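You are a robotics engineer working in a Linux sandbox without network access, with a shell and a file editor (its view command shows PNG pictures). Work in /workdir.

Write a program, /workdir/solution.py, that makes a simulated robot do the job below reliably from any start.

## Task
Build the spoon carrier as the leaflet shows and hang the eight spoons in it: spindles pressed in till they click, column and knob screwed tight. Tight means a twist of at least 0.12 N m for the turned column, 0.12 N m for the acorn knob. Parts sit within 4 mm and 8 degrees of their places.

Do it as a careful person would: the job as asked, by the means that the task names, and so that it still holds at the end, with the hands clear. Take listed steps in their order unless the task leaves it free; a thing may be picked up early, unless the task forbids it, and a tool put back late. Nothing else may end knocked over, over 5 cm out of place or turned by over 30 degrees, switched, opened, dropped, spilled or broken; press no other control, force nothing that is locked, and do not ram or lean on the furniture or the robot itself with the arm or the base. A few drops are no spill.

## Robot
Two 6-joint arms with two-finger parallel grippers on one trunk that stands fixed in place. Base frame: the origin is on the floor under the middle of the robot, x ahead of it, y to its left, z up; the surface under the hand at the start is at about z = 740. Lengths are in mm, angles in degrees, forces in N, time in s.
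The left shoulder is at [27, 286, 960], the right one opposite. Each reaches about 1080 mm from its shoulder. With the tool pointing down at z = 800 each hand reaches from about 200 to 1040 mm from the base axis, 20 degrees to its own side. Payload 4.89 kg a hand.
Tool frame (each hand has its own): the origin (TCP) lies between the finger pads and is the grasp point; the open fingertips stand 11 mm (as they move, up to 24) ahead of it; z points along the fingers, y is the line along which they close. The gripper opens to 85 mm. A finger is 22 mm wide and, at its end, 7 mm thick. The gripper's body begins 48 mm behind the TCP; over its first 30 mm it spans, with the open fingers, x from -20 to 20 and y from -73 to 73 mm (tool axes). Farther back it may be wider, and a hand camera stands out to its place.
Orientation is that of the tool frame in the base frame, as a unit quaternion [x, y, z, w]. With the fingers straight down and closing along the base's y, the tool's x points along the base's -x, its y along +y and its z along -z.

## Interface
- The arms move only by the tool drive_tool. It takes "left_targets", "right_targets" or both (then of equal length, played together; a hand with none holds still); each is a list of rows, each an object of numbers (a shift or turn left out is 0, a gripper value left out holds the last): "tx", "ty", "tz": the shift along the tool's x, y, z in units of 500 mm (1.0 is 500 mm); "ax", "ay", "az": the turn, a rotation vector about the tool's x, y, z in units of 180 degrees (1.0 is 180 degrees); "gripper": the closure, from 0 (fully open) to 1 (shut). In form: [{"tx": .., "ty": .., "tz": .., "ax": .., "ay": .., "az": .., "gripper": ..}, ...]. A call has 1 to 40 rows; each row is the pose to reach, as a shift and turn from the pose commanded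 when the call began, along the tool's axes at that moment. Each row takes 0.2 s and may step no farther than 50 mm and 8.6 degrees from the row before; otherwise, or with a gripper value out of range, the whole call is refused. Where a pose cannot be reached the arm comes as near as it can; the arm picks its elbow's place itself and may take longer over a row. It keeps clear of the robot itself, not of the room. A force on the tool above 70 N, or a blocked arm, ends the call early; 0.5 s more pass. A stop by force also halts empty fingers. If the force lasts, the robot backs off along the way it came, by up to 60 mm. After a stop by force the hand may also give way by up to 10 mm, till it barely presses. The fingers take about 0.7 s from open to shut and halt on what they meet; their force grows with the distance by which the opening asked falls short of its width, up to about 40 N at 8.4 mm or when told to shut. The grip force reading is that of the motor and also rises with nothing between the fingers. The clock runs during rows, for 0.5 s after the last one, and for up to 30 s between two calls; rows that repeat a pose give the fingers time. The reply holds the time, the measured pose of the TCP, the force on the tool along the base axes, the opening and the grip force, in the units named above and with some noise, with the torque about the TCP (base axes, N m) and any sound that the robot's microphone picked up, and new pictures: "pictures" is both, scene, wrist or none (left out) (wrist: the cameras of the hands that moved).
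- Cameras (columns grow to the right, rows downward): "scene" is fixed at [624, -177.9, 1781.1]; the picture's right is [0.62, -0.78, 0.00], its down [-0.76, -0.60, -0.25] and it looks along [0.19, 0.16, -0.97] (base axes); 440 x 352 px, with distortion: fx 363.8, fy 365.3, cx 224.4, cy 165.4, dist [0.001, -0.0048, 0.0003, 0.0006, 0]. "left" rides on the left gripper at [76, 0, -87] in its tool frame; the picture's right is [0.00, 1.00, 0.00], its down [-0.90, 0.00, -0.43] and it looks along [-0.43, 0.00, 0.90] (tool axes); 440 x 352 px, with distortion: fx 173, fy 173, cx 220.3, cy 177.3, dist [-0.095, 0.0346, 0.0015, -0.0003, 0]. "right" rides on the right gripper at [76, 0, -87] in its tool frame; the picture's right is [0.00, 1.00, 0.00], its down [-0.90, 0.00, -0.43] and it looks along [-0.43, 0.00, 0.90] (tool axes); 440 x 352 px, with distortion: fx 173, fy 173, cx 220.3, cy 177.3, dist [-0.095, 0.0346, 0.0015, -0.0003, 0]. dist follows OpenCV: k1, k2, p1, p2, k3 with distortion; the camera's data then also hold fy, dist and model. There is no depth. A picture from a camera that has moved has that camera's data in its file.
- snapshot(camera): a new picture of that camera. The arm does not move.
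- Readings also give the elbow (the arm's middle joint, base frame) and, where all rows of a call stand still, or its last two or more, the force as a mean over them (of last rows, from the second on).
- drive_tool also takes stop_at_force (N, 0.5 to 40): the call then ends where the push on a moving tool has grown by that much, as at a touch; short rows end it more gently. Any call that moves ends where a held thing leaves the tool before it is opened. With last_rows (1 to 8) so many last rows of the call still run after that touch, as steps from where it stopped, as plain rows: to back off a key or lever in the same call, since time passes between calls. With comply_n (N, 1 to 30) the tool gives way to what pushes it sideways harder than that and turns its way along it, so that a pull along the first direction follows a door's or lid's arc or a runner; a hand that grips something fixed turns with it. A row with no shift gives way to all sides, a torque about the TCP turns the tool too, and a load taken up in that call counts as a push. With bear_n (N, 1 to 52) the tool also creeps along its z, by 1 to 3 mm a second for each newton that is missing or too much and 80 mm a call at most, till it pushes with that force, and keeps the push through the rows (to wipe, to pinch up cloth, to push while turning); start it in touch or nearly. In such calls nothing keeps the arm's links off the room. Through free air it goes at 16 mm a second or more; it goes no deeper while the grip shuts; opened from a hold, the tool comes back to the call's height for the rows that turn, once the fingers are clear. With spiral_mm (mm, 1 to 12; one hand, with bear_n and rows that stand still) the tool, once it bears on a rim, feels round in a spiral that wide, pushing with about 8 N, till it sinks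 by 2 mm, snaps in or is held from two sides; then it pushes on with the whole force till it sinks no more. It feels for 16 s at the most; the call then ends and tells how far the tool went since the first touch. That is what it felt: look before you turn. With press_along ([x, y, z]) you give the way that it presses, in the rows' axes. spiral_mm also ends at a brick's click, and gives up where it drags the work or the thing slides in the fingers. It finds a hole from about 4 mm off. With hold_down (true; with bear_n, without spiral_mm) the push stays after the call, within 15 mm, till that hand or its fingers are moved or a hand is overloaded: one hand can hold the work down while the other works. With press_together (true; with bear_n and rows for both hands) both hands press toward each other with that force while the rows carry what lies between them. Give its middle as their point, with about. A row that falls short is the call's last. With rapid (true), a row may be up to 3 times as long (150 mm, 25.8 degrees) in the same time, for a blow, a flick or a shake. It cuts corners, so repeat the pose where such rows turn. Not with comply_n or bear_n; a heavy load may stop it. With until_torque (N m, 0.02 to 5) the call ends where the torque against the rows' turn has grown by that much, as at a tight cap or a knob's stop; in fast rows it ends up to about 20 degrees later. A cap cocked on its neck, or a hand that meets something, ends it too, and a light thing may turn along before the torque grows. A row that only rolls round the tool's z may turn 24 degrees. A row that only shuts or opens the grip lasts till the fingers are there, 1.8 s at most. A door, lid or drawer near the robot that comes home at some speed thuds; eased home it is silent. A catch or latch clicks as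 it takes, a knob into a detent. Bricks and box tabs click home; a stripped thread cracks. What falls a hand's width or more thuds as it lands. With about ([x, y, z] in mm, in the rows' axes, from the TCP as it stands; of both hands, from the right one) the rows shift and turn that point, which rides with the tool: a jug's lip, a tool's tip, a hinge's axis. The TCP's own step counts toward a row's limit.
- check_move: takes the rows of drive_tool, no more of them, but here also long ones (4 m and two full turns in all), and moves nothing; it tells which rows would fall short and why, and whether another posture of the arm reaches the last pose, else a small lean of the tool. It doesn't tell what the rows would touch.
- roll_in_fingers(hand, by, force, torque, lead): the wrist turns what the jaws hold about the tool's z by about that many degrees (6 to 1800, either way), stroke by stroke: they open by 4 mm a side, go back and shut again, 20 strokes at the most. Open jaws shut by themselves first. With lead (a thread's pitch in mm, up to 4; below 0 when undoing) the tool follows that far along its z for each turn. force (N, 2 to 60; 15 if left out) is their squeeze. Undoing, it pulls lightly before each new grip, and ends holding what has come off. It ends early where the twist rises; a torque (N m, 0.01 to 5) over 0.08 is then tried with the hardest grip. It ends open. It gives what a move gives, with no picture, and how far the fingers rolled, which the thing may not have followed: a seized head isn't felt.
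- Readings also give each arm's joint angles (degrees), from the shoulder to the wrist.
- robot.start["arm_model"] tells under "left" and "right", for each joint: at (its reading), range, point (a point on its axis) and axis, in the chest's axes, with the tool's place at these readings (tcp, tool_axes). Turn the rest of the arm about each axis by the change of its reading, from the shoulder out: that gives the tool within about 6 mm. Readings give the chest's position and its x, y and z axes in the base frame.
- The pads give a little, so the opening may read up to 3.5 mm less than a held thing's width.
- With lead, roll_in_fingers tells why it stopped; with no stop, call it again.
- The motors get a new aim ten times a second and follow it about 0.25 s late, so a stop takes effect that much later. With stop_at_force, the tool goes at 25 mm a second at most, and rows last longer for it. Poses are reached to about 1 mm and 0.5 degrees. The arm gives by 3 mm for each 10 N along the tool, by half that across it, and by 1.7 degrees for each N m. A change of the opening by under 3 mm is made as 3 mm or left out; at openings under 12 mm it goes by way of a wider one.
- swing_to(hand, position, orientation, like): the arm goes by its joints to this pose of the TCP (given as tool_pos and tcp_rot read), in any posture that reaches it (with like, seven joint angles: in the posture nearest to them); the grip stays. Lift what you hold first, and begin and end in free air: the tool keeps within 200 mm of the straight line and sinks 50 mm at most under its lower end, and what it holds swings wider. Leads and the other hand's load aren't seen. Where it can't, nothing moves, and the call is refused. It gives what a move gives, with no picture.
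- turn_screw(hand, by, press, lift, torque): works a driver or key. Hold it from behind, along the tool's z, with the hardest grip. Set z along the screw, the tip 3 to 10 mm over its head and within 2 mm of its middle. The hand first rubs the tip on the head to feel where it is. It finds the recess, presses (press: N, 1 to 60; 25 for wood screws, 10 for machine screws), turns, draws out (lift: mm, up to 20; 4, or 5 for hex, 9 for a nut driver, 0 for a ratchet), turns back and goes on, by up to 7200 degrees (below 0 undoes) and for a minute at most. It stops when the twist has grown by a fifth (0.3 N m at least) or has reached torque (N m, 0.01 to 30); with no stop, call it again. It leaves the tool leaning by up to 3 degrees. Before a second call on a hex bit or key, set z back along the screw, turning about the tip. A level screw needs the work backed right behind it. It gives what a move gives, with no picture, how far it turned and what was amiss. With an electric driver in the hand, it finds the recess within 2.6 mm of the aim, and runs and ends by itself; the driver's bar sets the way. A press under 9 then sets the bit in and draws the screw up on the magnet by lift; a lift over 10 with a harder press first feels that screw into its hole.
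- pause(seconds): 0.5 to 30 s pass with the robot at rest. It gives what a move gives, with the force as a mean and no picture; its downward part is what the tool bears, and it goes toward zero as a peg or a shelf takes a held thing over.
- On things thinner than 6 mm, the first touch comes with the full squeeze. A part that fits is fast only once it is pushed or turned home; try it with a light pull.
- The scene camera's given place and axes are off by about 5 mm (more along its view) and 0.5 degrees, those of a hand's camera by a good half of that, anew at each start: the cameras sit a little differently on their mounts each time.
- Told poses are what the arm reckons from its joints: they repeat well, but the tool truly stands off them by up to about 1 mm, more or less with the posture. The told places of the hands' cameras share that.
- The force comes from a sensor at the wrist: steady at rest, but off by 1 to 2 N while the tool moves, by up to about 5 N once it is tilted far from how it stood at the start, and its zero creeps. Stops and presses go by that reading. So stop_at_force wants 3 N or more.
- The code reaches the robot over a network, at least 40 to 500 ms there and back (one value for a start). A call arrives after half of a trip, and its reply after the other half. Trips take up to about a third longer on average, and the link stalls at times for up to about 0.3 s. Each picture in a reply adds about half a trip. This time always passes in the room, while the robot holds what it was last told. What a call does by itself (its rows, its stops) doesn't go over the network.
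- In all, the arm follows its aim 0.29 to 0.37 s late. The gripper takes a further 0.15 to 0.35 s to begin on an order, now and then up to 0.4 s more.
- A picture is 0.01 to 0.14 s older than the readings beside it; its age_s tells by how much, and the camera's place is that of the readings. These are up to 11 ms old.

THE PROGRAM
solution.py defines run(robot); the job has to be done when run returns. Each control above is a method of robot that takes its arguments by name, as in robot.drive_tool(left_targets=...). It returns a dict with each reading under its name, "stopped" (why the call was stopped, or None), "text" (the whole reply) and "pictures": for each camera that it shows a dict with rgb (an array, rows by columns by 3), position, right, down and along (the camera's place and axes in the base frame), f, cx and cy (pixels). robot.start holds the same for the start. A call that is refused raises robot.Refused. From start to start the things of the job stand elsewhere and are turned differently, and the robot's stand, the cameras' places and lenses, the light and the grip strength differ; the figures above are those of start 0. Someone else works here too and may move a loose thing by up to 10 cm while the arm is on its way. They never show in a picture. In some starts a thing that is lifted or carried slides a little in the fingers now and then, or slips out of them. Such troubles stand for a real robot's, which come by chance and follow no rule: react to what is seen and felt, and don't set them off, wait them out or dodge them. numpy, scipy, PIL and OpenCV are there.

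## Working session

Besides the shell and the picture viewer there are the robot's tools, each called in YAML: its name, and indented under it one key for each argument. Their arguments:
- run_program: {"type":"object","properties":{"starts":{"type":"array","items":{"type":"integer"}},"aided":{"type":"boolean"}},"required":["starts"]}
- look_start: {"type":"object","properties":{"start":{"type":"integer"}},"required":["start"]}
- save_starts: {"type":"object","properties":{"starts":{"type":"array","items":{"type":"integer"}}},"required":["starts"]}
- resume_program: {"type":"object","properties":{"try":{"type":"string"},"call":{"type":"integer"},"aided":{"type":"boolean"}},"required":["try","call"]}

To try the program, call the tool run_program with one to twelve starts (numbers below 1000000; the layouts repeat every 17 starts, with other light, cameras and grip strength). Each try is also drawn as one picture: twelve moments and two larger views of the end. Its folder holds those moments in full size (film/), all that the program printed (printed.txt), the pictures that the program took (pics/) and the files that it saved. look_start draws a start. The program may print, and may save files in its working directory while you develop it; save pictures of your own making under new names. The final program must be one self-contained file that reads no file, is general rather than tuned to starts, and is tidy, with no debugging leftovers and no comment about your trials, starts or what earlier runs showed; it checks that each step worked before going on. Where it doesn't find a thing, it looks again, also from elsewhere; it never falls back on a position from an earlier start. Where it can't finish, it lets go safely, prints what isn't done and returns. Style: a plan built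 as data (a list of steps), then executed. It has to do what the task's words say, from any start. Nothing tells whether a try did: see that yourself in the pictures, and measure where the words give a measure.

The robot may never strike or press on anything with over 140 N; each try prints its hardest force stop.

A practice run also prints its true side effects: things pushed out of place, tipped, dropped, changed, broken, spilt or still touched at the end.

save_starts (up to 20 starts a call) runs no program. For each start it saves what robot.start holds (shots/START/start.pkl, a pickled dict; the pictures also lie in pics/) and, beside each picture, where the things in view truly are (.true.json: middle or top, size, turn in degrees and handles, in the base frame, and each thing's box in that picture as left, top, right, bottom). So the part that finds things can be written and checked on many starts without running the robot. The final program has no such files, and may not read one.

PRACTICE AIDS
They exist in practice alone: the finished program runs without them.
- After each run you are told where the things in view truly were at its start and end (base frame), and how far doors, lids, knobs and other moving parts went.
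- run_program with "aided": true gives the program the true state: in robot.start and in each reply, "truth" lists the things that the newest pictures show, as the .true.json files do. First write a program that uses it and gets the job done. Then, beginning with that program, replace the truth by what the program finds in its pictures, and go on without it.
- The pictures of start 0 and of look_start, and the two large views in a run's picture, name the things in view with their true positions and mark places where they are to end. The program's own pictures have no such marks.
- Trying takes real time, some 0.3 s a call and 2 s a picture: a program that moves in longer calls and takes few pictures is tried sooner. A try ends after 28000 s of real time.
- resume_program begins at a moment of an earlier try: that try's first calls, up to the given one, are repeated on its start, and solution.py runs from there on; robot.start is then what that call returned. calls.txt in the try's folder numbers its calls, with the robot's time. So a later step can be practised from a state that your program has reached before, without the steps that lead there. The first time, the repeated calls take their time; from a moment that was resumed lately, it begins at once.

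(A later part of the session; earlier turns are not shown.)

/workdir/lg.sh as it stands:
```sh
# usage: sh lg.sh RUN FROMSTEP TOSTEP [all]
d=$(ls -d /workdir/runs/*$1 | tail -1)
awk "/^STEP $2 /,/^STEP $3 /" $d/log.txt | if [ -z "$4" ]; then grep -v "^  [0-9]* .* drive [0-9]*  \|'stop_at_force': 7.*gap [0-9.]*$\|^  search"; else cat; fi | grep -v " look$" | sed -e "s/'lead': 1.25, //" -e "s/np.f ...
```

run_program:
  starts: [119,120,121,122,123,124,125,126,127,128,129,130]
  aided: true

```text
start 119: the program ran to its end; ended at 1324 s after 465 calls; force stops 0; side effects: none; picture: runs/041_start119/film.png
truly, at the start (base frame, mm): round foot middle [889.0, -42.0, 766.0], turned -79.0 degrees; slotted wheel middle [749.0, 339.0, 751.0], turned -71.0 degrees; small wheel middle [715.0, 21.0, 751.0], turned -55.0 degrees; boxwood spoon middle [831.0, -181.0, 829.0], turned -101.0 degrees; boxwood spoon middle [820.0, -236.0, 829.0], turned -101.0 degrees; boxwood spoon middle [809.0, -291.0, 829.0], turned -101.0 degrees; boxwood spoon middle [798.0, -346.0, 829.0], turned -101.0 degrees; boxwood spoon middle [885.0, -192.0, 829.0], turned -101.0 degrees; boxwood spoon middle [875.0, -247.0, 829.0], turned -101.0 degrees; boxwood spoon middle [864.0, -302.0, 829.0], turned -101.0 degrees; boxwood spoon middle [853.0, -357.0, 829.0], turned -101.0 degrees; turned column middle [987.0, 207.0, 755.0], turned 155.0 degrees; acorn knob middle [976.0, -257.0, 753.0], turned -86.0 degrees; turned spindle middle [913.0, 300.0, 781.0], turned -98.0 degrees; turned spindle middle [907.0, 262.0, 781.0], turned -98.0 degrees; turned spindle middle [902.0, 224.0, 781.0], turned -98.0 degrees
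truly, at the end (base frame, mm): round foot middle [694.0, -13.0, 766.0], turned -97.0 degrees; slotted wheel middle [694.0, -12.0, 865.0], turned -41.0 degrees; small wheel middle [694.0, -12.0, 927.0], turned -41.0 degrees; boxwood spoon middle [831.0, -181.0, 829.0], turned -101.0 degrees; boxwood spoon middle [820.0, -236.0, 829.0], turned -101.0 degrees; boxwood spoon middle [809.0, -291.0, 829.0], turned -101.0 degrees; boxwood spoon middle [798.0, -346.0, 829.0], turned -101.0 degrees; boxwood spoon middle [885.0, -192.0, 829.0], turned -101.0 degrees; boxwood spoon middle [875.0, -247.0, 829.0], turned -101.0 degrees; boxwood spoon middle [864.0, -302.0, 829.0], turned -101.0 degrees; boxwood spoon middle [853.0, -357.0, 829.0], turned -101.0 degrees; turned column middle [694.0, -13.0, 865.0], turned 18.0 degrees; acorn knob middle [694.0, -13.0, 958.0], turned 173.0 degrees; turned spindle middle [731.0, 6.0, 890.0], turned -41.0 degrees; turned spindle middle [712.0, -49.0, 890.0], turned 124.0 degrees; turned spindle middle [681.0, -51.0, 890.0], turned -102.0 degrees
spindles z/tilt 890/0 890/0 890/0
stopped before hang spoon 1

start 120: the program ran to its end; ended at 1296 s after 436 calls; force stops 0; side effects: none; picture: runs/041_start120/film.png
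truly, at the start (base frame, mm): round foot middle [844.0, -57.0, 766.0], turned 92.0 degrees; slotted wheel middle [726.0, 386.0, 751.0], turned 88.0 degrees; small wheel middle [694.0, 228.0, 751.0], turned -87.0 degrees; boxwood spoon middle [771.0, -227.0, 829.0], turned -89.0 degrees; boxwood spoon middle [773.0, -283.0, 829.0], turned -89.0 degrees; boxwood spoon middle [774.0, -339.0, 829.0], turned -89.0 degrees; boxwood spoon middle [776.0, -395.0, 829.0], turned -89.0 degrees; boxwood spoon middle [827.0, -226.0, 829.0], turned -89.0 degrees; boxwood spoon middle [829.0, -282.0, 829.0], turned -89.0 degrees; boxwood spoon middle [830.0, -338.0, 829.0], turned -89.0 degrees; boxwood spoon middle [832.0, -394.0, 829.0], turned -89.0 degrees; turned column middle [925.0, 119.0, 755.0], turned -171.0 degrees; acorn knob middle [976.0, -137.0, 753.0], turned 142.0 degrees; turned spindle middle [914.0, 298.0, 781.0], turned -117.0 degrees; turned spindle middle [897.0, 264.0, 781.0], turned -117.0 degrees; turned spindle middle [879.0, 230.0, 781.0], turned -117.0 degrees
truly, at the end (base frame, mm): round foot middle [696.0, -9.0, 766.0], turned 106.0 degrees; slotted wheel middle [696.0, -9.0, 865.0], turned 124.0 degrees; small wheel middle [696.0, -9.0, 927.0], turned -56.0 degrees; boxwood spoon middle [771.0, -227.0, 829.0], turned -89.0 degrees; boxwood spoon middle [773.0, -283.0, 829.0], turned -89.0 degrees; boxwood spoon middle [774.0, -339.0, 829.0], turned -89.0 degrees; boxwood spoon middle [776.0, -395.0, 829.0], turned -89.0 degrees; boxwood spoon middle [827.0, -226.0, 829.0], turned -89.0 degrees; boxwood spoon middle [829.0, -282.0, 829.0], turned -89.0 degrees; boxwood spoon middle [830.0, -338.0, 829.0], turned -89.0 degrees; boxwood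 spoon middle [832.0, -394.0, 829.0], turned -89.0 degrees; turned column middle [696.0, -9.0, 865.0], turned -148.0 degrees; acorn knob middle [696.0, -9.0, 958.0], turned -128.0 degrees; turned spindle middle [736.0, 0.0, 890.0], turned -73.0 degrees; turned spindle middle [704.0, -49.0, 890.0], turned 114.0 degrees; turned spindle middle [656.0, -17.0, 890.0], turned -132.0 degrees
spindles z/tilt 890/0 890/0 890/0
stopped before hang spoon 1

start 121: the program ran to its end; ended at 1156 s after 402 calls; force stops 0; side effects: none; picture: runs/041_start121/film.png
truly, at the start (base frame, mm): round foot middle [712.0, -194.0, 766.0], turned -174.0 degrees; slotted wheel middle [718.0, 458.0, 751.0], turned -168.0 degrees; small wheel middle [860.0, 64.0, 751.0], turned -31.0 degrees; boxwood spoon middle [843.0, -113.0, 829.0], turned -71.0 degrees; boxwood spoon middle [861.0, -166.0, 829.0], turned -71.0 degrees; boxwood spoon middle [879.0, -219.0, 829.0], turned -71.0 degrees; boxwood spoon middle [897.0, -272.0, 829.0], turned -71.0 degrees; boxwood spoon middle [896.0, -95.0, 829.0], turned -71.0 degrees; boxwood spoon middle [914.0, -148.0, 829.0], turned -71.0 degrees; boxwood spoon middle [932.0, -201.0, 829.0], turned -71.0 degrees; boxwood spoon middle [950.0, -254.0, 829.0], turned -71.0 degrees; turned column middle [643.0, 275.0, 755.0], turned 71.0 degrees; acorn knob middle [737.0, 163.0, 753.0], turned 75.0 degrees; turned spindle middle [862.0, 377.0, 781.0], turned -93.0 degrees; turned spindle middle [860.0, 339.0, 781.0], turned -93.0 degrees; turned spindle middle [858.0, 301.0, 781.0], turned -93.0 degrees
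truly, at the end (base frame, mm): round foot middle [691.0, 25.0, 766.0], turned -164.0 degrees; slotted wheel middle [691.0, 24.0, 865.0], turned 39.0 degrees; small wheel middle [691.0, 24.0, 927.0], turned -6.0 degrees; boxwood spoon middle [843.0, -113.0, 829.0], turned -71.0 degrees; boxwood spoon middle [861.0, -166.0, 829.0], turned -71.0 degrees; boxwood spoon middle [879.0, -219.0, 829.0], turned -71.0 degrees; boxwood spoon middle [897.0, -272.0, 829.0], turned -71.0 degrees; boxwood spoon middle [896.0, -95.0, 829.0], turned -71.0 degrees; boxwood spoon middle [914.0, -148.0, 829.0], turned -71.0 degrees; boxwood spoon middle [932.0, -201.0, 829.0], turned -71.0 degrees; boxwood spoon middle [950.0, -254.0, 829.0], turned -71.0 degrees; turned column middle [691.0, 25.0, 865.0], turned 157.0 degrees; acorn knob middle [691.0, 25.0, 958.0], turned -84.0 degrees; turned spindle middle [703.0, -15.0, 890.0], turned 112.0 degrees; turned spindle middle [655.0, 43.0, 890.0], turned 162.0 degrees; turned spindle middle [679.0, 63.0, 890.0], turned -169.0 degrees
spindles z/tilt 890/0 890/0 890/0
stopped before hang spoon 1

start 122: the program ran to its end; ended at 1300 s after 495 calls; force stops 0; side effects: none; picture: runs/041_start122/film.png
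truly, at the start (base frame, mm): round foot middle [899.0, -79.0, 766.0], turned -172.0 degrees; slotted wheel middle [720.0, 287.0, 751.0], turned 171.0 degrees; small wheel middle [704.0, 13.0, 751.0], turned -11.0 degrees; boxwood spoon middle [907.0, -222.0, 829.0], turned -101.0 degrees; boxwood spoon middle [896.0, -277.0, 829.0], turned -101.0 degrees; boxwood spoon middle [885.0, -332.0, 829.0], turned -101.0 degrees; boxwood spoon middle [874.0, -387.0, 829.0], turned -101.0 degrees; boxwood spoon middle [962.0, -233.0, 829.0], turned -101.0 degrees; boxwood spoon middle [951.0, -288.0, 829.0], turned -101.0 degrees; boxwood spoon middle [940.0, -343.0, 829.0], turned -101.0 degrees; boxwood spoon middle [928.0, -398.0, 829.0], turned -101.0 degrees; turned column middle [1019.0, 22.0, 755.0], turned -76.0 degrees; acorn knob middle [706.0, -172.0, 753.0], turned -148.0 degrees; turned spindle middle [859.0, 233.0, 781.0], turned -92.0 degrees; turned spindle middle [858.0, 195.0, 781.0], turned -92.0 degrees; turned spindle middle [856.0, 157.0, 781.0], turned -92.0 degrees
truly, at the end (base frame, mm): round foot middle [695.0, -13.0, 766.0], turned -168.0 degrees; slotted wheel middle [695.0, -14.0, 865.0], turned -127.0 degrees; small wheel middle [695.0, -14.0, 927.0], turned -38.0 degrees; boxwood spoon middle [907.0, -222.0, 829.0], turned -101.0 degrees; boxwood spoon middle [896.0, -277.0, 829.0], turned -101.0 degrees; boxwood spoon middle [885.0, -332.0, 829.0], turned -101.0 degrees; boxwood spoon middle [874.0, -387.0, 829.0], turned -101.0 degrees; boxwood spoon middle [962.0, -233.0, 829.0], turned -101.0 degrees; boxwood spoon middle [951.0, -288.0, 829.0], turned -101.0 degrees; boxwood spoon middle [940.0, -343.0, 829.0], turned -101.0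 degrees; boxwood spoon middle [928.0, -398.0, 829.0], turned -101.0 degrees; turned column middle [695.0, -13.0, 865.0], turned -78.0 degrees; acorn knob middle [695.0, -13.0, 958.0], turned 63.0 degrees; turned spindle middle [735.0, -24.0, 890.0], turned -69.0 degrees; turned spindle middle [730.0, 7.0, 890.0], turned -12.0 degrees; turned spindle middle [715.0, -49.0, 890.0], turned -142.0 degrees
spindles z/tilt 890/0 890/0 890/0
stopped before hang spoon 1

start 123: the program ran to its end; ended at 1036 s after 337 calls; force stops 0; side effects: none; picture: runs/041_start123/film.png
truly, at the start (base frame, mm): round foot middle [697.0, -8.0, 766.0], turned -163.0 degrees; slotted wheel middle [724.0, 386.0, 751.0], turned -108.0 degrees; small wheel middle [674.0, 215.0, 751.0], turned -1.0 degrees; boxwood spoon middle [881.0, 4.0, 829.0], turned -102.0 degrees; boxwood spoon middle [869.0, -51.0, 829.0], turned -102.0 degrees; boxwood spoon middle [857.0, -106.0, 829.0], turned -102.0 degrees; boxwood spoon middle [845.0, -160.0, 829.0], turned -102.0 degrees; boxwood spoon middle [936.0, -8.0, 829.0], turned -102.0 degrees; boxwood spoon middle [924.0, -63.0, 829.0], turned -102.0 degrees; boxwood spoon middle [912.0, -118.0, 829.0], turned -102.0 degrees; boxwood spoon middle [899.0, -172.0, 829.0], turned -102.0 degrees; turned column middle [775.0, 176.0, 755.0], turned 37.0 degrees; acorn knob middle [748.0, -257.0, 753.0], turned 16.0 degrees; turned spindle middle [919.0, 351.0, 781.0], turned -97.0 degrees; turned spindle middle [914.0, 313.0, 781.0], turned -97.0 degrees; turned spindle middle [909.0, 276.0, 781.0], turned -97.0 degrees
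truly, at the end (base frame, mm): round foot middle [695.0, -5.0, 766.0], turned -161.0 degrees; slotted wheel middle [696.0, -5.0, 865.0], turned -89.0 degrees; small wheel middle [695.0, -5.0, 927.0], turned -44.0 degrees; boxwood spoon middle [881.0, 4.0, 829.0], turned -102.0 degrees; boxwood spoon middle [869.0, -51.0, 829.0], turned -102.0 degrees; boxwood spoon middle [857.0, -106.0, 829.0], turned -102.0 degrees; boxwood spoon middle [845.0, -160.0, 829.0], turned -102.0 degrees; boxwood spoon middle [936.0, -8.0, 829.0], turned -102.0 degrees; boxwood spoon middle [924.0, -63.0, 829.0], turned -102.0 degrees; boxwood spoon middle [912.0, -118.0, 829.0], turned -102.0 degrees; boxwood spoon middle [899.0, -172.0, 829.0], turned -102.0 degrees; turned column middle [695.0, -5.0, 865.0], turned 157.0 degrees; acorn knob middle [695.0, -5.0, 958.0], turned -99.0 degrees; turned spindle middle [734.0, 11.0, 890.0], turned -45.0 degrees; turned spindle middle [712.0, -42.0, 890.0], turned 120.0 degrees; turned spindle middle [681.0, -43.0, 890.0], turned -105.0 degrees
spindles z/tilt 890/0 890/0 890/0
stopped before hang spoon 1

start 124: the program ran to its end; ended at 947 s after 413 calls; force stops 0; side effects: sc finial on the floor; picture: runs/041_start124/film.png
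truly, at the start (base frame, mm): round foot middle [927.0, -17.0, 766.0], turned -26.0 degrees; slotted wheel middle [745.0, 382.0, 751.0], turned -99.0 degrees; small wheel middle [763.0, 3.0, 751.0], turned -169.0 degrees; boxwood spoon middle [742.0, -187.0, 829.0], turned -63.0 degrees; boxwood spoon middle [767.0, -237.0, 829.0], turned -63.0 degrees; boxwood spoon middle [792.0, -287.0, 829.0], turned -63.0 degrees; boxwood spoon middle [817.0, -337.0, 829.0], turned -63.0 degrees; boxwood spoon middle [792.0, -162.0, 829.0], turned -63.0 degrees; boxwood spoon middle [817.0, -212.0, 829.0], turned -63.0 degrees; boxwood spoon middle [842.0, -262.0, 829.0], turned -63.0 degrees; boxwood spoon middle [867.0, -312.0, 829.0], turned -63.0 degrees; turned column middle [912.0, 408.0, 755.0], turned 81.0 degrees; acorn knob middle [724.0, 228.0, 753.0], turned 84.0 degrees; turned spindle middle [873.0, 275.0, 781.0], turned -99.0 degrees; turned spindle middle [867.0, 238.0, 781.0], turned -99.0 degrees; turned spindle middle [861.0, 200.0, 781.0], turned -99.0 degrees
truly, at the end (base frame, mm): round foot middle [691.0, 16.0, 766.0], turned -11.0 degrees; slotted wheel middle [745.0, 382.0, 751.0], turned -99.0 degrees; small wheel middle [694.0, -350.0, 751.0], turned -180.0 degrees; boxwood spoon middle [742.0, -187.0, 829.0], turned -63.0 degrees; boxwood spoon middle [767.0, -237.0, 829.0], turned -63.0 degrees; boxwood spoon middle [792.0, -287.0, 829.0], turned -63.0 degrees; boxwood spoon middle [817.0, -337.0, 829.0], turned -63.0 degrees; boxwood spoon middle [792.0, -162.0, 829.0], turned -63.0 degrees; boxwood spoon middle [817.0, -212.0, 829.0], turned -63.0 degrees; boxwood spoon middle [842.0, -262.0, 829.0], turned -63.0 degrees; boxwood spoon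 middle [867.0, -312.0, 829.0], turned -63.0 degrees; turned column middle [912.0, 408.0, 755.0], turned 81.0 degrees; acorn knob middle [297.0, -504.0, 13.0], turned -107.0 degrees; turned spindle middle [873.0, 275.0, 781.0], turned -99.0 degrees; turned spindle middle [867.0, 238.0, 781.0], turned -99.0 degrees; turned spindle middle [861.0, 200.0, 781.0], turned -99.0 degrees
NOT DONE stand the knob ready

start 125: the program ran to its end; ended at 1510 s after 522 calls; force stops 0; side effects: none; picture: runs/041_start125/film.png
truly, at the start (base frame, mm): round foot middle [910.0, -124.0, 766.0], turned 107.0 degrees; slotted wheel middle [734.0, 329.0, 751.0], turned 16.0 degrees; small wheel middle [734.0, -14.0, 751.0], turned -142.0 degrees; boxwood spoon middle [895.0, -269.0, 829.0], turned -104.0 degrees; boxwood spoon middle [882.0, -323.0, 829.0], turned -104.0 degrees; boxwood spoon middle [869.0, -378.0, 829.0], turned -104.0 degrees; boxwood spoon middle [856.0, -432.0, 829.0], turned -104.0 degrees; boxwood spoon middle [950.0, -282.0, 829.0], turned -104.0 degrees; boxwood spoon middle [936.0, -336.0, 829.0], turned -104.0 degrees; boxwood spoon middle [923.0, -391.0, 829.0], turned -104.0 degrees; boxwood spoon middle [910.0, -445.0, 829.0], turned -104.0 degrees; turned column middle [1006.0, 6.0, 755.0], turned 50.0 degrees; acorn knob middle [678.0, -404.0, 753.0], turned 133.0 degrees; turned spindle middle [877.0, 190.0, 781.0], turned -89.0 degrees; turned spindle middle [877.0, 152.0, 781.0], turned -89.0 degrees; turned spindle middle [878.0, 114.0, 781.0], turned -89.0 degrees
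truly, at the end (base frame, mm): round foot middle [692.0, -14.0, 766.0], turned 107.0 degrees; slotted wheel middle [692.0, -15.0, 865.0], turned 46.0 degrees; small wheel middle [692.0, -14.0, 927.0], turned -178.0 degrees; boxwood spoon middle [895.0, -269.0, 829.0], turned -104.0 degrees; boxwood spoon middle [882.0, -323.0, 829.0], turned -104.0 degrees; boxwood spoon middle [869.0, -378.0, 829.0], turned -104.0 degrees; boxwood spoon middle [856.0, -432.0, 829.0], turned -104.0 degrees; boxwood spoon middle [950.0, -282.0, 829.0], turned -104.0 degrees; boxwood spoon middle [936.0, -336.0, 829.0], turned -104.0 degrees; boxwood spoon middle [923.0, -391.0, 829.0], turned -104.0 degrees; boxwood spoon middle [910.0, -445.0, 829.0], turned -104.0 degrees; turned column middle [692.0, -14.0, 865.0], turned 1.0 degrees; acorn knob middle [692.0, -14.0, 958.0], turned -7.0 degrees; turned spindle middle [730.0, 2.0, 890.0], turned -30.0 degrees; turned spindle middle [709.0, -52.0, 890.0], turned -149.0 degrees; turned spindle middle [678.0, -53.0, 890.0], turned -12.0 degrees
spindles z/tilt 890/0 890/0 890/0
stopped before hang spoon 1

start 126: the program ran to its end; ended at 1179 s after 391 calls; force stops 0; side effects: none; picture: runs/041_start126/film.png
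truly, at the start (base frame, mm): round foot middle [848.0, 12.0, 766.0], turned -79.0 degrees; slotted wheel middle [722.0, 309.0, 751.0], turned 178.0 degrees; small wheel middle [698.0, -31.0, 751.0], turned -89.0 degrees; boxwood spoon middle [777.0, -203.0, 829.0], turned -75.0 degrees; boxwood spoon middle [791.0, -258.0, 829.0], turned -75.0 degrees; boxwood spoon middle [806.0, -312.0, 829.0], turned -75.0 degrees; boxwood spoon middle [820.0, -366.0, 829.0], turned -75.0 degrees; boxwood spoon middle [831.0, -189.0, 829.0], turned -75.0 degrees; boxwood spoon middle [846.0, -243.0, 829.0], turned -75.0 degrees; boxwood spoon middle [860.0, -297.0, 829.0], turned -75.0 degrees; boxwood spoon middle [874.0, -352.0, 829.0], turned -75.0 degrees; turned column middle [756.0, 137.0, 755.0], turned -3.0 degrees; acorn knob middle [884.0, -95.0, 753.0], turned 161.0 degrees; turned spindle middle [907.0, 296.0, 781.0], turned -97.0 degrees; turned spindle middle [902.0, 259.0, 781.0], turned -97.0 degrees; turned spindle middle [897.0, 221.0, 781.0], turned -97.0 degrees
truly, at the end (base frame, mm): round foot middle [691.0, -16.0, 766.0], turned -79.0 degrees; slotted wheel middle [692.0, -17.0, 865.0], turned -143.0 degrees; small wheel middle [692.0, -17.0, 927.0], turned -53.0 degrees; boxwood spoon middle [777.0, -203.0, 829.0], turned -75.0 degrees; boxwood spoon middle [791.0, -258.0, 829.0], turned -75.0 degrees; boxwood spoon middle [806.0, -312.0, 829.0], turned -75.0 degrees; boxwood spoon middle [820.0, -366.0, 829.0], turned -75.0 degrees; boxwood spoon middle [831.0, -189.0, 829.0], turned -75.0 degrees; boxwood spoon middle [846.0, -243.0, 829.0], turned -75.0 degrees; boxwood spoon middle [860.0, -297.0, 829.0], turned -75.0 degrees; boxwood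 spoon middle [874.0, -352.0, 829.0], turned -75.0 degrees; turned column middle [691.0, -16.0, 865.0], turned 152.0 degrees; acorn knob middle [691.0, -16.0, 958.0], turned -173.0 degrees; turned spindle middle [731.0, -7.0, 890.0], turned -54.0 degrees; turned spindle middle [702.0, -57.0, 890.0], turned 112.0 degrees; turned spindle middle [671.0, -52.0, 890.0], turned -107.0 degrees
spindles z/tilt 890/0 890/0 890/0
stopped before hang spoon 1

start 127: the program ran to its end; ended at 1536 s after 558 calls; force stops 0; side effects: none; picture: runs/041_start127/film.png
truly, at the start (base frame, mm): round foot middle [947.0, 19.0, 766.0], turned -78.0 degrees; slotted wheel middle [717.0, 314.0, 751.0], turned 153.0 degrees; small wheel middle [715.0, 41.0, 751.0], turned 37.0 degrees; boxwood spoon middle [776.0, -198.0, 829.0], turned -71.0 degrees; boxwood spoon middle [794.0, -251.0, 829.0], turned -71.0 degrees; boxwood spoon middle [812.0, -304.0, 829.0], turned -71.0 degrees; boxwood spoon middle [830.0, -357.0, 829.0], turned -71.0 degrees; boxwood spoon middle [829.0, -179.0, 829.0], turned -71.0 degrees; boxwood spoon middle [847.0, -232.0, 829.0], turned -71.0 degrees; boxwood spoon middle [865.0, -285.0, 829.0], turned -71.0 degrees; boxwood spoon middle [883.0, -338.0, 829.0], turned -71.0 degrees; turned column middle [1004.0, 239.0, 755.0], turned -24.0 degrees; acorn knob middle [737.0, -75.0, 753.0], turned -42.0 degrees; turned spindle middle [903.0, 264.0, 781.0], turned -94.0 degrees; turned spindle middle [901.0, 227.0, 781.0], turned -94.0 degrees; turned spindle middle [899.0, 189.0, 781.0], turned -94.0 degrees
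truly, at the end (base frame, mm): round foot middle [690.0, 56.0, 766.0], turned -37.0 degrees; slotted wheel middle [691.0, 56.0, 865.0], turned -42.0 degrees; small wheel middle [690.0, 56.0, 927.0], turned 48.0 degrees; boxwood spoon middle [776.0, -197.0, 829.0], turned -71.0 degrees; boxwood spoon middle [794.0, -250.0, 829.0], turned -71.0 degrees; boxwood spoon middle [812.0, -303.0, 829.0], turned -71.0 degrees; boxwood spoon middle [830.0, -356.0, 829.0], turned -71.0 degrees; boxwood spoon middle [829.0, -179.0, 829.0], turned -71.0 degrees; boxwood spoon middle [847.0, -232.0, 829.0], turned -71.0 degrees; boxwood spoon middle [865.0, -285.0, 829.0], turned -71.0 degrees; boxwood spoon middle [883.0, -338.0, 829.0], turned -71.0 degrees; turned column middle [690.0, 56.0, 865.0], turned 43.0 degrees; acorn knob middle [690.0, 56.0, 958.0], turned -95.0 degrees; turned spindle middle [677.0, 17.0, 890.0], turned -101.0 degrees; turned spindle middle [705.0, 95.0, 890.0], turned -161.0 degrees; turned spindle middle [708.0, 19.0, 890.0], turned -146.0 degrees
spindles z/tilt 890/0 890/0 890/0
stopped before hang spoon 1

start 128: the program ran to its end; ended at 1109 s after 467 calls; force stops 0; side effects: none; picture: runs/041_start128/film.png
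truly, at the start (base frame, mm): round foot middle [965.0, 71.0, 766.0], turned 75.0 degrees; slotted wheel middle [744.0, 456.0, 751.0], turned 20.0 degrees; small wheel middle [715.0, 216.0, 751.0], turned -52.0 degrees; boxwood spoon middle [777.0, -81.0, 829.0], turned -93.0 degrees; boxwood spoon middle [774.0, -137.0, 829.0], turned -93.0 degrees; boxwood spoon middle [771.0, -193.0, 829.0], turned -93.0 degrees; boxwood spoon middle [768.0, -248.0, 829.0], turned -93.0 degrees; boxwood spoon middle [833.0, -84.0, 829.0], turned -93.0 degrees; boxwood spoon middle [830.0, -140.0, 829.0], turned -93.0 degrees; boxwood spoon middle [827.0, -196.0, 829.0], turned -93.0 degrees; boxwood spoon middle [824.0, -252.0, 829.0], turned -93.0 degrees; turned column middle [769.0, 145.0, 755.0], turned 67.0 degrees; acorn knob middle [922.0, -169.0, 753.0], turned 87.0 degrees; turned spindle middle [898.0, 319.0, 781.0], turned -84.0 degrees; turned spindle middle [902.0, 281.0, 781.0], turned -84.0 degrees; turned spindle middle [906.0, 243.0, 781.0], turned -84.0 degrees
truly, at the end (base frame, mm): round foot middle [676.0, 91.0, 766.0], turned 59.0 degrees; slotted wheel middle [752.0, 280.0, 753.0], turned -52.0 degrees; small wheel middle [715.0, 217.0, 751.0], turned -52.0 degrees; boxwood spoon middle [777.0, -81.0, 829.0], turned -93.0 degrees; boxwood spoon middle [774.0, -137.0, 829.0], turned -93.0 degrees; boxwood spoon middle [771.0, -193.0, 829.0], turned -93.0 degrees; boxwood spoon middle [768.0, -248.0, 829.0], turned -93.0 degrees; boxwood spoon middle [833.0, -84.0, 829.0], turned -93.0 degrees; boxwood spoon middle [830.0, -140.0, 829.0], turned -93.0 degrees; boxwood spoon middle [827.0, -196.0, 829.0], turned -93.0 degrees; boxwood spoon middle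 [824.0, -252.0, 829.0], turned -93.0 degrees; turned column middle [676.0, 91.0, 865.0], turned -81.0 degrees; acorn knob middle [892.0, 63.0, 759.0], turned -1.0 degrees; turned spindle middle [898.0, 319.0, 781.0], turned -84.0 degrees; turned spindle middle [902.0, 281.0, 781.0], turned -84.0 degrees; turned spindle middle [906.0, 243.0, 781.0], turned -84.0 degrees
NOT DONE slide the slotted wheel onto the column

start 129: the program ran to its end; ended at 1882 s after 809 calls; force stops 0; side effects: sc finial on the floor; picture: runs/041_start129/film.png
truly, at the start (base frame, mm): round foot middle [984.0, 77.0, 766.0], turned 92.0 degrees; slotted wheel middle [706.0, 317.0, 751.0], turned -34.0 degrees; small wheel middle [772.0, 79.0, 751.0], turned 94.0 degrees; boxwood spoon middle [860.0, -134.0, 829.0], turned -113.0 degrees; boxwood spoon middle [838.0, -186.0, 829.0], turned -113.0 degrees; boxwood spoon middle [816.0, -237.0, 829.0], turned -113.0 degrees; boxwood spoon middle [794.0, -289.0, 829.0], turned -113.0 degrees; boxwood spoon middle [912.0, -156.0, 829.0], turned -113.0 degrees; boxwood spoon middle [890.0, -208.0, 829.0], turned -113.0 degrees; boxwood spoon middle [868.0, -259.0, 829.0], turned -113.0 degrees; boxwood spoon middle [846.0, -311.0, 829.0], turned -113.0 degrees; turned column middle [1016.0, 288.0, 770.0], turned -70.0 degrees; acorn knob middle [709.0, -126.0, 753.0], turned -157.0 degrees; turned spindle middle [878.0, 334.0, 781.0], turned -91.0 degrees; turned spindle middle [878.0, 296.0, 781.0], turned -91.0 degrees; turned spindle middle [877.0, 258.0, 781.0], turned -91.0 degrees
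truly, at the end (base frame, mm): round foot middle [690.0, 9.0, 766.0], turned 74.0 degrees; slotted wheel middle [691.0, 9.0, 865.0], turned -133.0 degrees; small wheel middle [690.0, 9.0, 927.0], turned 92.0 degrees; boxwood spoon middle [860.0, -134.0, 829.0], turned -113.0 degrees; boxwood spoon middle [838.0, -186.0, 829.0], turned -113.0 degrees; boxwood spoon middle [816.0, -237.0, 829.0], turned -113.0 degrees; boxwood spoon middle [794.0, -289.0, 829.0], turned -113.0 degrees; boxwood spoon middle [912.0, -156.0, 829.0], turned -113.0 degrees; boxwood spoon middle [890.0, -208.0, 829.0], turned -113.0 degrees; boxwood spoon middle [868.0, -259.0, 829.0], turned -113.0 degrees; boxwood spoon middle [846.0, -311.0, 829.0], turned -113.0 degrees; turned column middle [690.0, 9.0, 865.0], turned 87.0 degrees; acorn knob middle [396.0, -158.0, 14.0], turned 92.0 degrees; turned spindle middle [728.0, 26.0, 890.0], turned -74.0 degrees; turned spindle middle [705.0, 47.0, 890.0], turned 153.0 degrees; turned spindle middle [653.0, -8.0, 890.0], turned -104.0 degrees
NOT DONE screw the knob tight

start 130: the program ran to its end; ended at 1538 s after 508 calls; force stops 0; side effects: none; picture: runs/041_start130/film.png
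truly, at the start (base frame, mm): round foot middle [687.0, -292.0, 766.0], turned 144.0 degrees; slotted wheel middle [729.0, 429.0, 751.0], turned -150.0 degrees; small wheel middle [722.0, 149.0, 751.0], turned 37.0 degrees; boxwood spoon middle [841.0, -193.0, 829.0], turned -82.0 degrees; boxwood spoon middle [848.0, -248.0, 829.0], turned -82.0 degrees; boxwood spoon middle [856.0, -304.0, 829.0], turned -82.0 degrees; boxwood spoon middle [864.0, -359.0, 829.0], turned -82.0 degrees; boxwood spoon middle [896.0, -185.0, 829.0], turned -82.0 degrees; boxwood spoon middle [904.0, -241.0, 829.0], turned -82.0 degrees; boxwood spoon middle [911.0, -296.0, 829.0], turned -82.0 degrees; boxwood spoon middle [919.0, -352.0, 829.0], turned -82.0 degrees; turned column middle [965.0, 50.0, 755.0], turned 30.0 degrees; acorn knob middle [829.0, -26.0, 753.0], turned -174.0 degrees; turned spindle middle [895.0, 276.0, 781.0], turned -98.0 degrees; turned spindle middle [890.0, 238.0, 781.0], turned -98.0 degrees; turned spindle middle [885.0, 200.0, 781.0], turned -98.0 degrees
truly, at the end (base frame, mm): round foot middle [694.0, -100.0, 766.0], turned 162.0 degrees; slotted wheel middle [694.0, -100.0, 865.0], turned -138.0 degrees; small wheel middle [694.0, -100.0, 927.0], turned -2.0 degrees; boxwood spoon middle [841.0, -193.0, 829.0], turned -82.0 degrees; boxwood spoon middle [848.0, -248.0, 829.0], turned -82.0 degrees; boxwood spoon middle [856.0, -304.0, 829.0], turned -82.0 degrees; boxwood spoon middle [864.0, -359.0, 829.0], turned -82.0 degrees; boxwood spoon middle [896.0, -185.0, 829.0], turned -82.0 degrees; boxwood spoon middle [904.0, -241.0, 829.0], turned -82.0 degrees; boxwood spoon middle [911.0, -296.0, 829.0], turned -82.0 degrees; boxwood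 spoon middle [919.0, -352.0, 829.0], turned -82.0 degrees; turned column middle [694.0, -100.0, 865.0], turned -102.0 degrees; acorn knob middle [694.0, -100.0, 958.0], turned 52.0 degrees; turned spindle middle [677.0, -137.0, 890.0], turned -108.0 degrees; turned spindle middle [712.0, -63.0, 890.0], turned -166.0 degrees; turned spindle middle [656.0, -114.0, 890.0], turned -153.0 degrees
spindles z/tilt 890/0 890/0 890/0
stopped before hang spoon 1
```

```bash
cd /workdir; for s in 119 120 121 122 123 124 125 126 127 128 129 130; do echo "$s drops:" $(grep DEVDROP runs/041_start$s/log.txt | awk '{print $2}') "|" $(grep ^TROUBLE runs/041_start$s/log.txt | grep -v "drive call3 drive call3" | sed 's/<.*//; s/TROUBLE//' | sort | uniq -c | tr '\n' ';'); done; for s in 124 129; do echo == $s; grep "^STEP\|^FIND knob\|^DEVD\|^TROU\|^PICK knob" runs/041_start$s/log.txt | grep -v "spindle" | sed -e 's/<.* attempt/</' -e "s/  */ /g" | cut -c1-140 | head -40 | tail -22; done
```

```text
119 drops: small foot column column slotted slotted |
120 drops: knob column slotted small |
121 drops: knob column slotted slotted |
122 drops: small foot knob knob column slotted |
123 drops: knob | 1 the fingers didn't close properly on the slotted wheel ;
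124 drops: knob | 5 the knob wasn't found ;
125 drops: small foot column slotted slotted knob |
126 drops: column | 1 the fingers didn't close properly on the slotted wheel ;
127 drops: small foot foot knob slotted slotted small | 1 the knob slipped out of the fingers ;
128 drops: column foot knob slotted slotted | 4 the slotted wheel wasn't found ;
129 drops: foot knob slotted slotted knob | 5 the knob wasn't found ;
130 drops: foot knob column column small small |
== 124
STEP 0 find the parts call 0 cpu 1
STEP 1 set the foot where both hands reach it call 21 cpu 18
STEP 2 stand the knob ready call 55 cpu 22
FIND knob 0.57 moved [0.5 0.6 0. ] 2.0deg err [ 0. -0.3 0.3] tilt 90/90
PICK knob left grasp 8 [724. 227.7 753.3] -> [720. 200. 740.] None
DEVDROP knob [720.9 216. 794.6]
TROUBLE the knob slipped out of the fingers < travel arrive drive call3 drive call3 call
TROUBLE the knob wasn't found < recover find
FIND knob 0.23 moved [124.5 -59.5 1.8] 75.1deg err [548.3 660.5 746. ] tilt 0/125
TROUBLE the knob wasn't found < recover find
FIND knob 0.2 moved [-1.2 -0.3 4.5] 1.6deg err [547.1 660.2 750.5] tilt 2/125
TROUBLE the knob wasn't found < recover find
FIND knob 0.22 moved [ 1.1 -0.7 -4.7] 0.9deg err [548.2 659.5 745.9] tilt 2/125
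TROUBLE the knob wasn't found < recover find
FIND knob 0.22 moved [-0.7 -0.3 0.1] 2.2deg err [547.4 659.2 746. ] tilt 0/125
TROUBLE the knob wasn't found < recover find
FIND knob 0.2 moved [0.1 0.9 0. ] 0.1deg err [547.5 660.1 746. ] tilt 0/125
== 129
FIND knob 0.58 moved [ 0.7 -0.4 0. ] 0.3deg err [ 0.8 -0.1 0. ] tilt 0/0
STEP 3 screw the column tight onto the foot call 108 cpu 35
STEP 4 slide the slotted wheel onto the column call 185 cpu 75
DEVDROP slotted wheel [705.2 317.3 791.2]
TROUBLE the slotted wheel slipped out of the fingers < line arrive drive call3 drive call3 call
DEVDROP slotted wheel [ 696.8 112.5 1023.7]
TROUBLE the slotted wheel slipped out of the fingers < travel arrive drive call3 drive call3 call
STEP 14 screw the knob tight call 419 cpu 104
FIND knob 0.55 moved [-0.2 0.2 0. ] 0.2deg err [0.6 0.1 0. ] tilt 0/0
PICK knob right grasp 0 [ 724.6 -150.9 759. ] -> [689.4 9.8 947. ] foot
DEVDROP knob [689.3 8.3 996.1]
TROUBLE the knob slipped out of the fingers < travel arrive drive call3 drive call3 call
TROUBLE the knob wasn't found < recover find
FIND knob 0.28 moved [ 305.3 -563.6 109.7] 108.6deg err [ 598.8 -397.2 855.1] tilt 53/90
TROUBLE the knob wasn't found < recover find
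FIND knob 0.33 moved [ 130.8 -101.2 60.1] 18.0deg err [ 729.6 -498.4 915.2] tilt 71/90
TROUBLE the knob wasn't found < recover find
FIND knob 0.3 moved [0. 0. 0.] 0.0deg err [ 729.6 -498.4 915.2] tilt 71/90
TROUBLE the knob wasn't found < recover find
FIND knob 0.31 moved [0. 0. 0.] 0.0deg err [ 729.6 -498.4 915.2] tilt 71/90
TROUBLE the knob wasn't found < recover find
FIND knob 0.28 moved [-127.3 107. -44.7] 173.1deg err [ 602.3 -391.4 870.5] tilt 116/90
```

```bash
cd /workdir; sh lg.sh 041_start128 4 5 | head -70
```

```text
STEP 4 slide the slotted wheel onto the column call 152 cpu 94
 locate slotted wheel [743.6 457.2 751. ] tilt 0 0.95 
FIND slotted wheel 0.97 moved [-0.3 1.2 0. ] 0.0deg err [-0.4 1.2 0. ] tilt 0/0 dyaw -0.4
 locate foot [676.2 91.1 766. ] tilt 0 0.55 
FIND foot 0.55 moved [-6.8 2.4 0. ] 0.0deg err [0.2 0.1 0. ] tilt 0/0
PICK slotted wheel left grasp 0 [743.6 457.2 751. ] -> [676.2 91.1 854.5] foot
CONFIRM slotted wheel [1.03] moved [-0.5 0.1 0. ] 0.3deg err [-0.9 1.2 0. ] tilt 0/0 dyaw -0.1
DEVDROP slotted wheel [742.9 456.7 790.9]
TROUBLE the slotted wheel slipped out of the fingers < line arrive drive call3 drive call3 call
 locate slotted wheel [743.1 457.2 751. ] tilt 0 0.96 
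FIND slotted wheel 0.97 moved [0.3 0.6 0. ] 0.4deg err [0.1 0.2 0. ] tilt 0/0 dyaw -0.5
 locate slotted wheel [743. 456.9 751. ] tilt 0 0.96 
FIND slotted wheel 0.99 moved [-0.1 -0.3 0. ] 0.1deg err [ 0. -0.1 0. ] tilt 0/0 dyaw -0.6
 locate foot [676.2 91. 766. ] tilt 0 0.54 
FIND foot 0.54 moved [-0. -0.1 0. ] 0.0deg err [ 0.2 -0. 0. ] tilt 0/0
PICK slotted wheel left grasp 0 [743. 456.9 751. ] -> [676.2 91. 854.5] foot
CONFIRM slotted wheel [0.98] moved [0.2 0.5 0. ] 0.1deg err [0.3 0.5 0. ] tilt 0/0 dyaw -0.7
DEVDROP slotted wheel [675.9 90.8 985.6]
TROUBLE the slotted wheel slipped out of the fingers < travel arrive drive call3 drive call3 call
 locate slotted wheel [675.2 91.9 864.3] tilt 0 0.06 seat
 locate slotted wheel [676.3 90.4 864.1] tilt 0 0.10 seat
 locate slotted wheel [736.7 238. 760.1] tilt 9 0.13 
 locate slotted wheel [753. 281.2 763.4] tilt 6 0.22 
 locate slotted wheel [752.4 282.9 766.2] tilt 8 0.20 
 locate slotted wheel [753.7 283.2 766.6] tilt 10 0.21 
 locate slotted wheel [753.7 283.1 766. ] tilt 9 0.20 
 locate slotted wheel [753.3 282.5 763.2] tilt 8 0.22 
 locate slotted wheel [753.6 283.1 766.3] tilt 9 0.20 
 locate slotted wheel [753.7 283.4 766.4] tilt 10 0.19 
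TROUBLE the slotted wheel wasn't found < recover find
FIND slotted wheel 0.29 moved [ 77.4 191.7 11.9] 10.6deg err [ 1.3 2.5 10.2] tilt 8/172 dyaw 20.8
 locate slotted wheel [752.6 282.4 765.6] tilt 8 0.22 
 locate slotted wheel [752.9 282.3 765.6] tilt 8 0.20 
 locate slotted wheel [752.9 282.3 765.5] tilt 8 0.18 
 locate slotted wheel [752.7 283.2 751. ] tilt 0 0.21 
 locate slotted wheel [753.2 283. 766.5] tilt 8 0.23 
 locate slotted wheel [753.8 283.4 766.3] tilt 9 0.20 
 locate slotted wheel [753.6 282.9 765.3] tilt 9 0.19 
 locate slotted wheel [752.4 283.3 751. ] tilt 0 0.20 
 locate slotted wheel [753.7 283.4 766.6] tilt 9 0.23 
 locate slotted wheel [753.6 283.1 766.5] tilt 9 0.21 
TROUBLE the slotted wheel wasn't found < recover find
FIND slotted wheel 0.29 moved [ -0.9 0.8 -12.2] 7.9deg err [ 0.4 3.3 -2. ] tilt 0/172 dyaw -22.3
 locate slotted wheel [752.2 282.9 766.1] tilt 8 0.22 
 locate slotted wheel [753.3 283.6 765.7] tilt 10 0.21 
 locate slotted wheel [752.2 282.9 765.6] tilt 9 0.21 
 locate slotted wheel [752.9 283.4 751. ] tilt 0 0.21 
 locate slotted wheel [753. 283.1 766.1] tilt 9 0.20 
 locate slotted wheel [753.1 283.2 765.9] tilt 9 0.20 
 locate slotted wheel [754.5 283.4 765.4] tilt 10 0.19 
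 locate slotted wheel [752.9 281.1 764.1] tilt 7 0.21 
 locate slotted wheel [752.9 282.4 765.7] tilt 8 0.20 
 locate slotted wheel [753.8 283.3 766.4] tilt 10 0.21 
TROUBLE the slotted wheel wasn't found < recover find
FIND slotted wheel 0.28 moved [ 0.5 -2.2 13.1] 7.1deg err [ 0.9 1.1 11.1] tilt 7/172 dyaw -21.4
 locate slotted wheel [753. 283.5 766.6] tilt 9 0.21 
 locate slotted wheel [752.7 283.1 766.3] tilt 9 0.20 
 locate slotted wheel [752.2 282.4 765.6] tilt 8 0.19 
 locate slotted wheel [753. 280.9 764.7] tilt 7 0.22 
 locate slotted wheel [753.4 283.2 766.8] tilt 9 0.20 
 locate slotted wheel [752.6 282.4 765.9] tilt 8 0.19 
 locate slotted wheel [754.2 283.1 766. ] tilt 9 0.18 
 locate slotted wheel [752.7 280.7 765.2] tilt 7 0.22 
 locate slotted wheel [753.4 282.9 766.6] tilt 9 0.20 
 locate slotted wheel [753.5 283. 766.4] tilt 9 0.19 
TROUBLE the slotted wheel wasn't found < recover find
FIND slotted wheel 0.29 moved [-0.2 -0.4 1.1] 0.8deg err [ 0.7 0.7 12.2] tilt 7/172 dyaw -21.8
NOT DONE
```

```bash
cd /workdir; for r in 041_start123 041_start126 040_start5012 040_start5089; do echo == $r; grep -B8 -A16 "close properly" runs/$r/log.txt | grep -v " look$\|drive [0-9]*  " | sed -e "s/; the commanded.*//" -e "s/  */ /g" | cut -c1-170; done
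```

```text
== 041_start123
CONFIRM slotted wheel [0.9] moved [-0.6 1.1 0. ] 0.3deg err [-0.7 0.8 0. ] tilt 0/0 dyaw 0.4
 100 400s l drive 11 {'stop_at_force': 7} [728.3 389.4 777.7] lean33 F [-0.2 -1.3 0.5] Tz-0.07 gap 45.9
TROUBLE the fingers didn't close properly on the slotted wheel < mount3 mount carry pick3 pick2 pick close_on
 locate slotted wheel [792.9 409.9 751. ] tilt 0 0.82 
 locate slotted wheel [792.9 410.6 751. ] tilt 0 0.88 
FIND slotted wheel 0.88 moved [69.7 23.8 0. ] 3.4deg err [-1.1 1.6 0. ] tilt 0/0 dyaw -0.3
== 041_start126
CONFIRM slotted wheel [0.97] moved [0.2 0.3 0. ] 0.0deg err [-0.1 -0.3 0. ] tilt 0/0 dyaw -0.5
 153 494s l drive 11 {'stop_at_force': 7} [727.3 309. 777.9] lean33 F [ 0.7 0.6 -0.8] Tz0.05 gap 45.6
TROUBLE the fingers didn't close properly on the slotted wheel < mount3 mount carry pick3 pick2 pick close_on
 locate slotted wheel [709.9 212.8 751. ] tilt 0 0.96 
 locate slotted wheel [709.7 212.3 751. ] tilt 0 0.90 
FIND slotted wheel 0.97 moved [-12.1 -96.4 0. ] 0.5deg err [-0.3 0.3 0. ] tilt 0/0 dyaw -0.0
== 040_start5012
CONFIRM knob [0.6] moved [0. 0. 0.] 0.0deg err [ 0.7 -0.3 0. ] tilt 0/0
 298 842s r drive 11 {'stop_at_force': 7} [ 795.4 -401.9 770.9] lean0 F [-0.3 -0.5 0.9] Tz0.00 gap 43.2
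TROUBLE the fingers didn't close properly on the knob < attempt screw_on mount carry pick2 pick close_on
 locate knob [ 816.4 -305.5 759. ] tilt 0 0.55 
 locate knob [ 816.5 -305.7 759. ] tilt 0 0.56 
FIND knob 0.59 moved [20.7 95.6 0. ] 0.6deg err [ 1.5 -0.7 0. ] tilt 0/0
== 040_start5089
CONFIRM spoon rack [0.28] moved [0. 0. 0.] 0.0deg kid err [-2.7 4.1 0.2] tilt 0/0 yaw -16,0/-104.0 xz 0.0
 455 1282s r drive 11 {'stop_at_force': 7} [ 842.4 -367.1 879.8] lean58 F [-1.8 1.8 -0.2] Tz-0.07 gap 44.4
TROUBLE the fingers didn't close properly on the spoon < run attempt mount carry pick2 pick close_on
 locate spoon rack [ 903. -356.4 794.5] tilt 0 0.44 
FIND spoon rack 0.44 moved [ 2.1 -1.8 0. ] 2.2deg kid err [0.3 0.4 0.2] tilt 0/0 yaw -14,0/-104.0 xz 0.0
 locate slotted wheel [691.8 -16.8 865.5] tilt 0 0.78 
FIND slotted wheel 0.78 moved [0.3 0.2 0. ] 1.4deg err [-0.2 0.2 0.5] tilt 0/0 dyaw 0.4
```

```bash
cd /workdir; grep -h "^FIND spoon rack" runs/040*/log.txt runs/033*/log.txt runs/029*/log.txt | sed 's/.*rack \([0-9.]*\) .*kid err \(\[[^]]*\]\).*/\1 \2/' | tr -s ' ' | tr '\n' ';'; echo; grep -B22 -A3 "close properly" runs/040_start5089/log.txt | grep -v " look$" | sed -e "s/; the commanded.*//" -e "s/  */ /g" | cut -c1-170 | tail -12; grep "^FIND spoon rack\|^PICK spoon" runs/040_start5089/log.txt | cut -c1-150
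```

```text
0.42 [1.2 0.1 0.2];0.34 [0.1 1.2 0.2];0.37 [-1.2 0.9 0.2];0.55 [-0.4 -0. 0.2];0.38 [-0.4 0.2 0.2];0.5 [0.2 1.4 0.2];0.29 [-5. 4.2 0.2];0.44 [0.3 0.4 0.2];0.43 [ 0.7 -0.5 0.2];0.36 [1.2 2. 0.2];0.37 [1.2 1.4 0.2];0.36 [0.7 0.5 0.2];0.34 [-0.2 4.2 0.2];0.38 [0.2 0.6 0.2];0.36 [ 1.4 -0.9 0.2];0.44 [-0.4 1.7 0.3];FIND spoon rack 0.29 moved [0.1 0.1 0. ] 0.2deg ;0.37 [0.8 3.4 0.2];0.36 [-1.8 2.5 0.2];0.36 [-1. 2.4 0.2];0.35 [ 0.5 -1.4 0.2];0.41 [2.8 1. 0.3];FIND spoon rack 0.3 moved [-2.3 0.4 0. ] 0.3deg ;0.44 [-1.5 -0.7 0.2];0.47 [2.3 0.4 0.2];0.41 [1.2 1. 0.2];0.4 [ 0.5 -0.3 0.2];0.35 [-0.6 0.5 0.2];0.36 [1.5 1.5 0.2];0.37 [1.3 1.5 0.2];0.39 [1.1 1.5 0.2];0.54 [-0.5 -0.5 0. ];0.44 [1.8 1.5 0. ];0.32 [ 1.5 -0.7 0. ];0.34 [ 0.7 -0.4 0. ];0.34 [ 0.7 -0.5 0. ];0.35 [ 0.6 -0.5 0. ];0.35 [ 0.4 -0.3 0. ];0.35 [-1.1 1.2 0. ];0.32 [-0.7 -0. 0. ];0.41 [ 1.1 -0.8 0. ];0.38 [1.3 0.6 0. ];0.39 [1.9 1.3 0. ];0.38 [1.8 1.1 0. ];0.38 [1.6 1.2 0. ];0.38 [1.8 1.1 0. ];0.38 [1.8 1.1 0. ];0.36 [-0.3 -1.2 0. ];0.38 [-0.6 1.6 0. ];0.41 [-0. 1.8 0. ];0.41 [ 3. -0. 0.];0.42 [2.7 0.2 0. ];0.43 [-0.1 -1.5 0. ];0.39 [ 2.3 -1. 0. ];0.39 [ 1.7 -0.8 0. ];
STEP 18 hang spoon 4 call 451 cpu 105
PICK spoon right grasp 8 [ 866.3 -373.9 829.2] -> [734.8 -72.6 778.5] slotted wheel
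 452 1278s r drive 21 [ 807.3 -356.5 903.9] lean58 F [-1.8 2. -0.2] Tz-0.09 gap 44.4
CONFIRM spoon rack [0.28] moved [0. 0. 0.] 0.0deg kid err [-2.7 4.1 0.2] tilt 0/0 yaw -16,0/-104.0 xz 0.0
 454 1279s r drive 2 [ 810.9 -358.1 900.8] lean58 F [-2. 1.9 -0.6] Tz-0.09 gap 44.4
 455 1282s r drive 11 {'stop_at_force': 7} [ 842.4 -367.1 879.8] lean58 F [-1.8 1.8 -0.2] Tz-0.07 gap 44.4
 456 1284s r drive 1 [ 842.4 -367.1 879.8] lean58 F [-1.9 1.7 -0.1] Tz-0.05 gap 0.0
 457 1285s r drive 1 [ 842.4 -367.1 879.8] lean58 F [-1.8 1.8 -0.3] Tz-0.06 gap 44.0
 458 1287s r drive 4 [ 806.2 -357.2 903.7] lean58 F [-1.2 1.5 -0.9] Tz-0.05 gap 44.0
TROUBLE the fingers didn't close properly on the spoon < run attempt mount carry pick2 pick close_on
 459 1291s r drive 17 [ 887.6 -403. 966.8] lean6 F [-0.3 0.6 -0.5] Tz0.00 gap 44.0
 460 1294s r drive 1 [ 887.6 -403. 966.9] lean6 F [-0.4 0.5 -0.4] Tz0.00 gap 85.1
FIND spoon rack 0.29 moved [-0.6  0.2  0. ] 3.0deg kid err [-5.   4.2  0.2] tilt 0/0 yaw -16,0/-104.0 xz 0.0
PICK spoon right grasp 0 [ 904.9 -443.   829.2] -> [746.7  27.5 778.5] slotted wheel
PICK spoon right grasp 2 [ 851.  -427.8  829.2] -> [761.1 -25.6 778.5] slotted wheel
PICK spoon right grasp 2 [ 950.6 -281.4  829.2] -> [699.4  52.6 778.5] slotted wheel
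PICK spoon right grasp 8 [ 866.3 -373.9  829.2] -> [734.8 -72.6 778.5] slotted wheel
FIND spoon rack 0.44 moved [ 2.1 -1.8  0. ] 2.2deg kid err [0.3 0.4 0.2] tilt 0/0 yaw -14,0/-104.0 xz 0.0
PICK spoon right grasp 8 [ 869.2 -377.   829.2] -> [736.5 -71.2 778.5] slotted wheel
PICK spoon right grasp 4 [ 923.6 -390.2  829.2] -> [647.   37.7 778.5] slotted wheel
PICK spoon right grasp 3 [ 936.8 -335.8  829.2] -> [685.2 -85.8 778.5] slotted wheel
PICK spoon right grasp 9 [ 882.3 -322.6  829.2] -> [621.1  -9.5 778.5] slotted wheel
PICK spoon right grasp 3 [ 895.5 -268.2  829.2] -> [636.5 -61.2 778.5] slotted wheel
```

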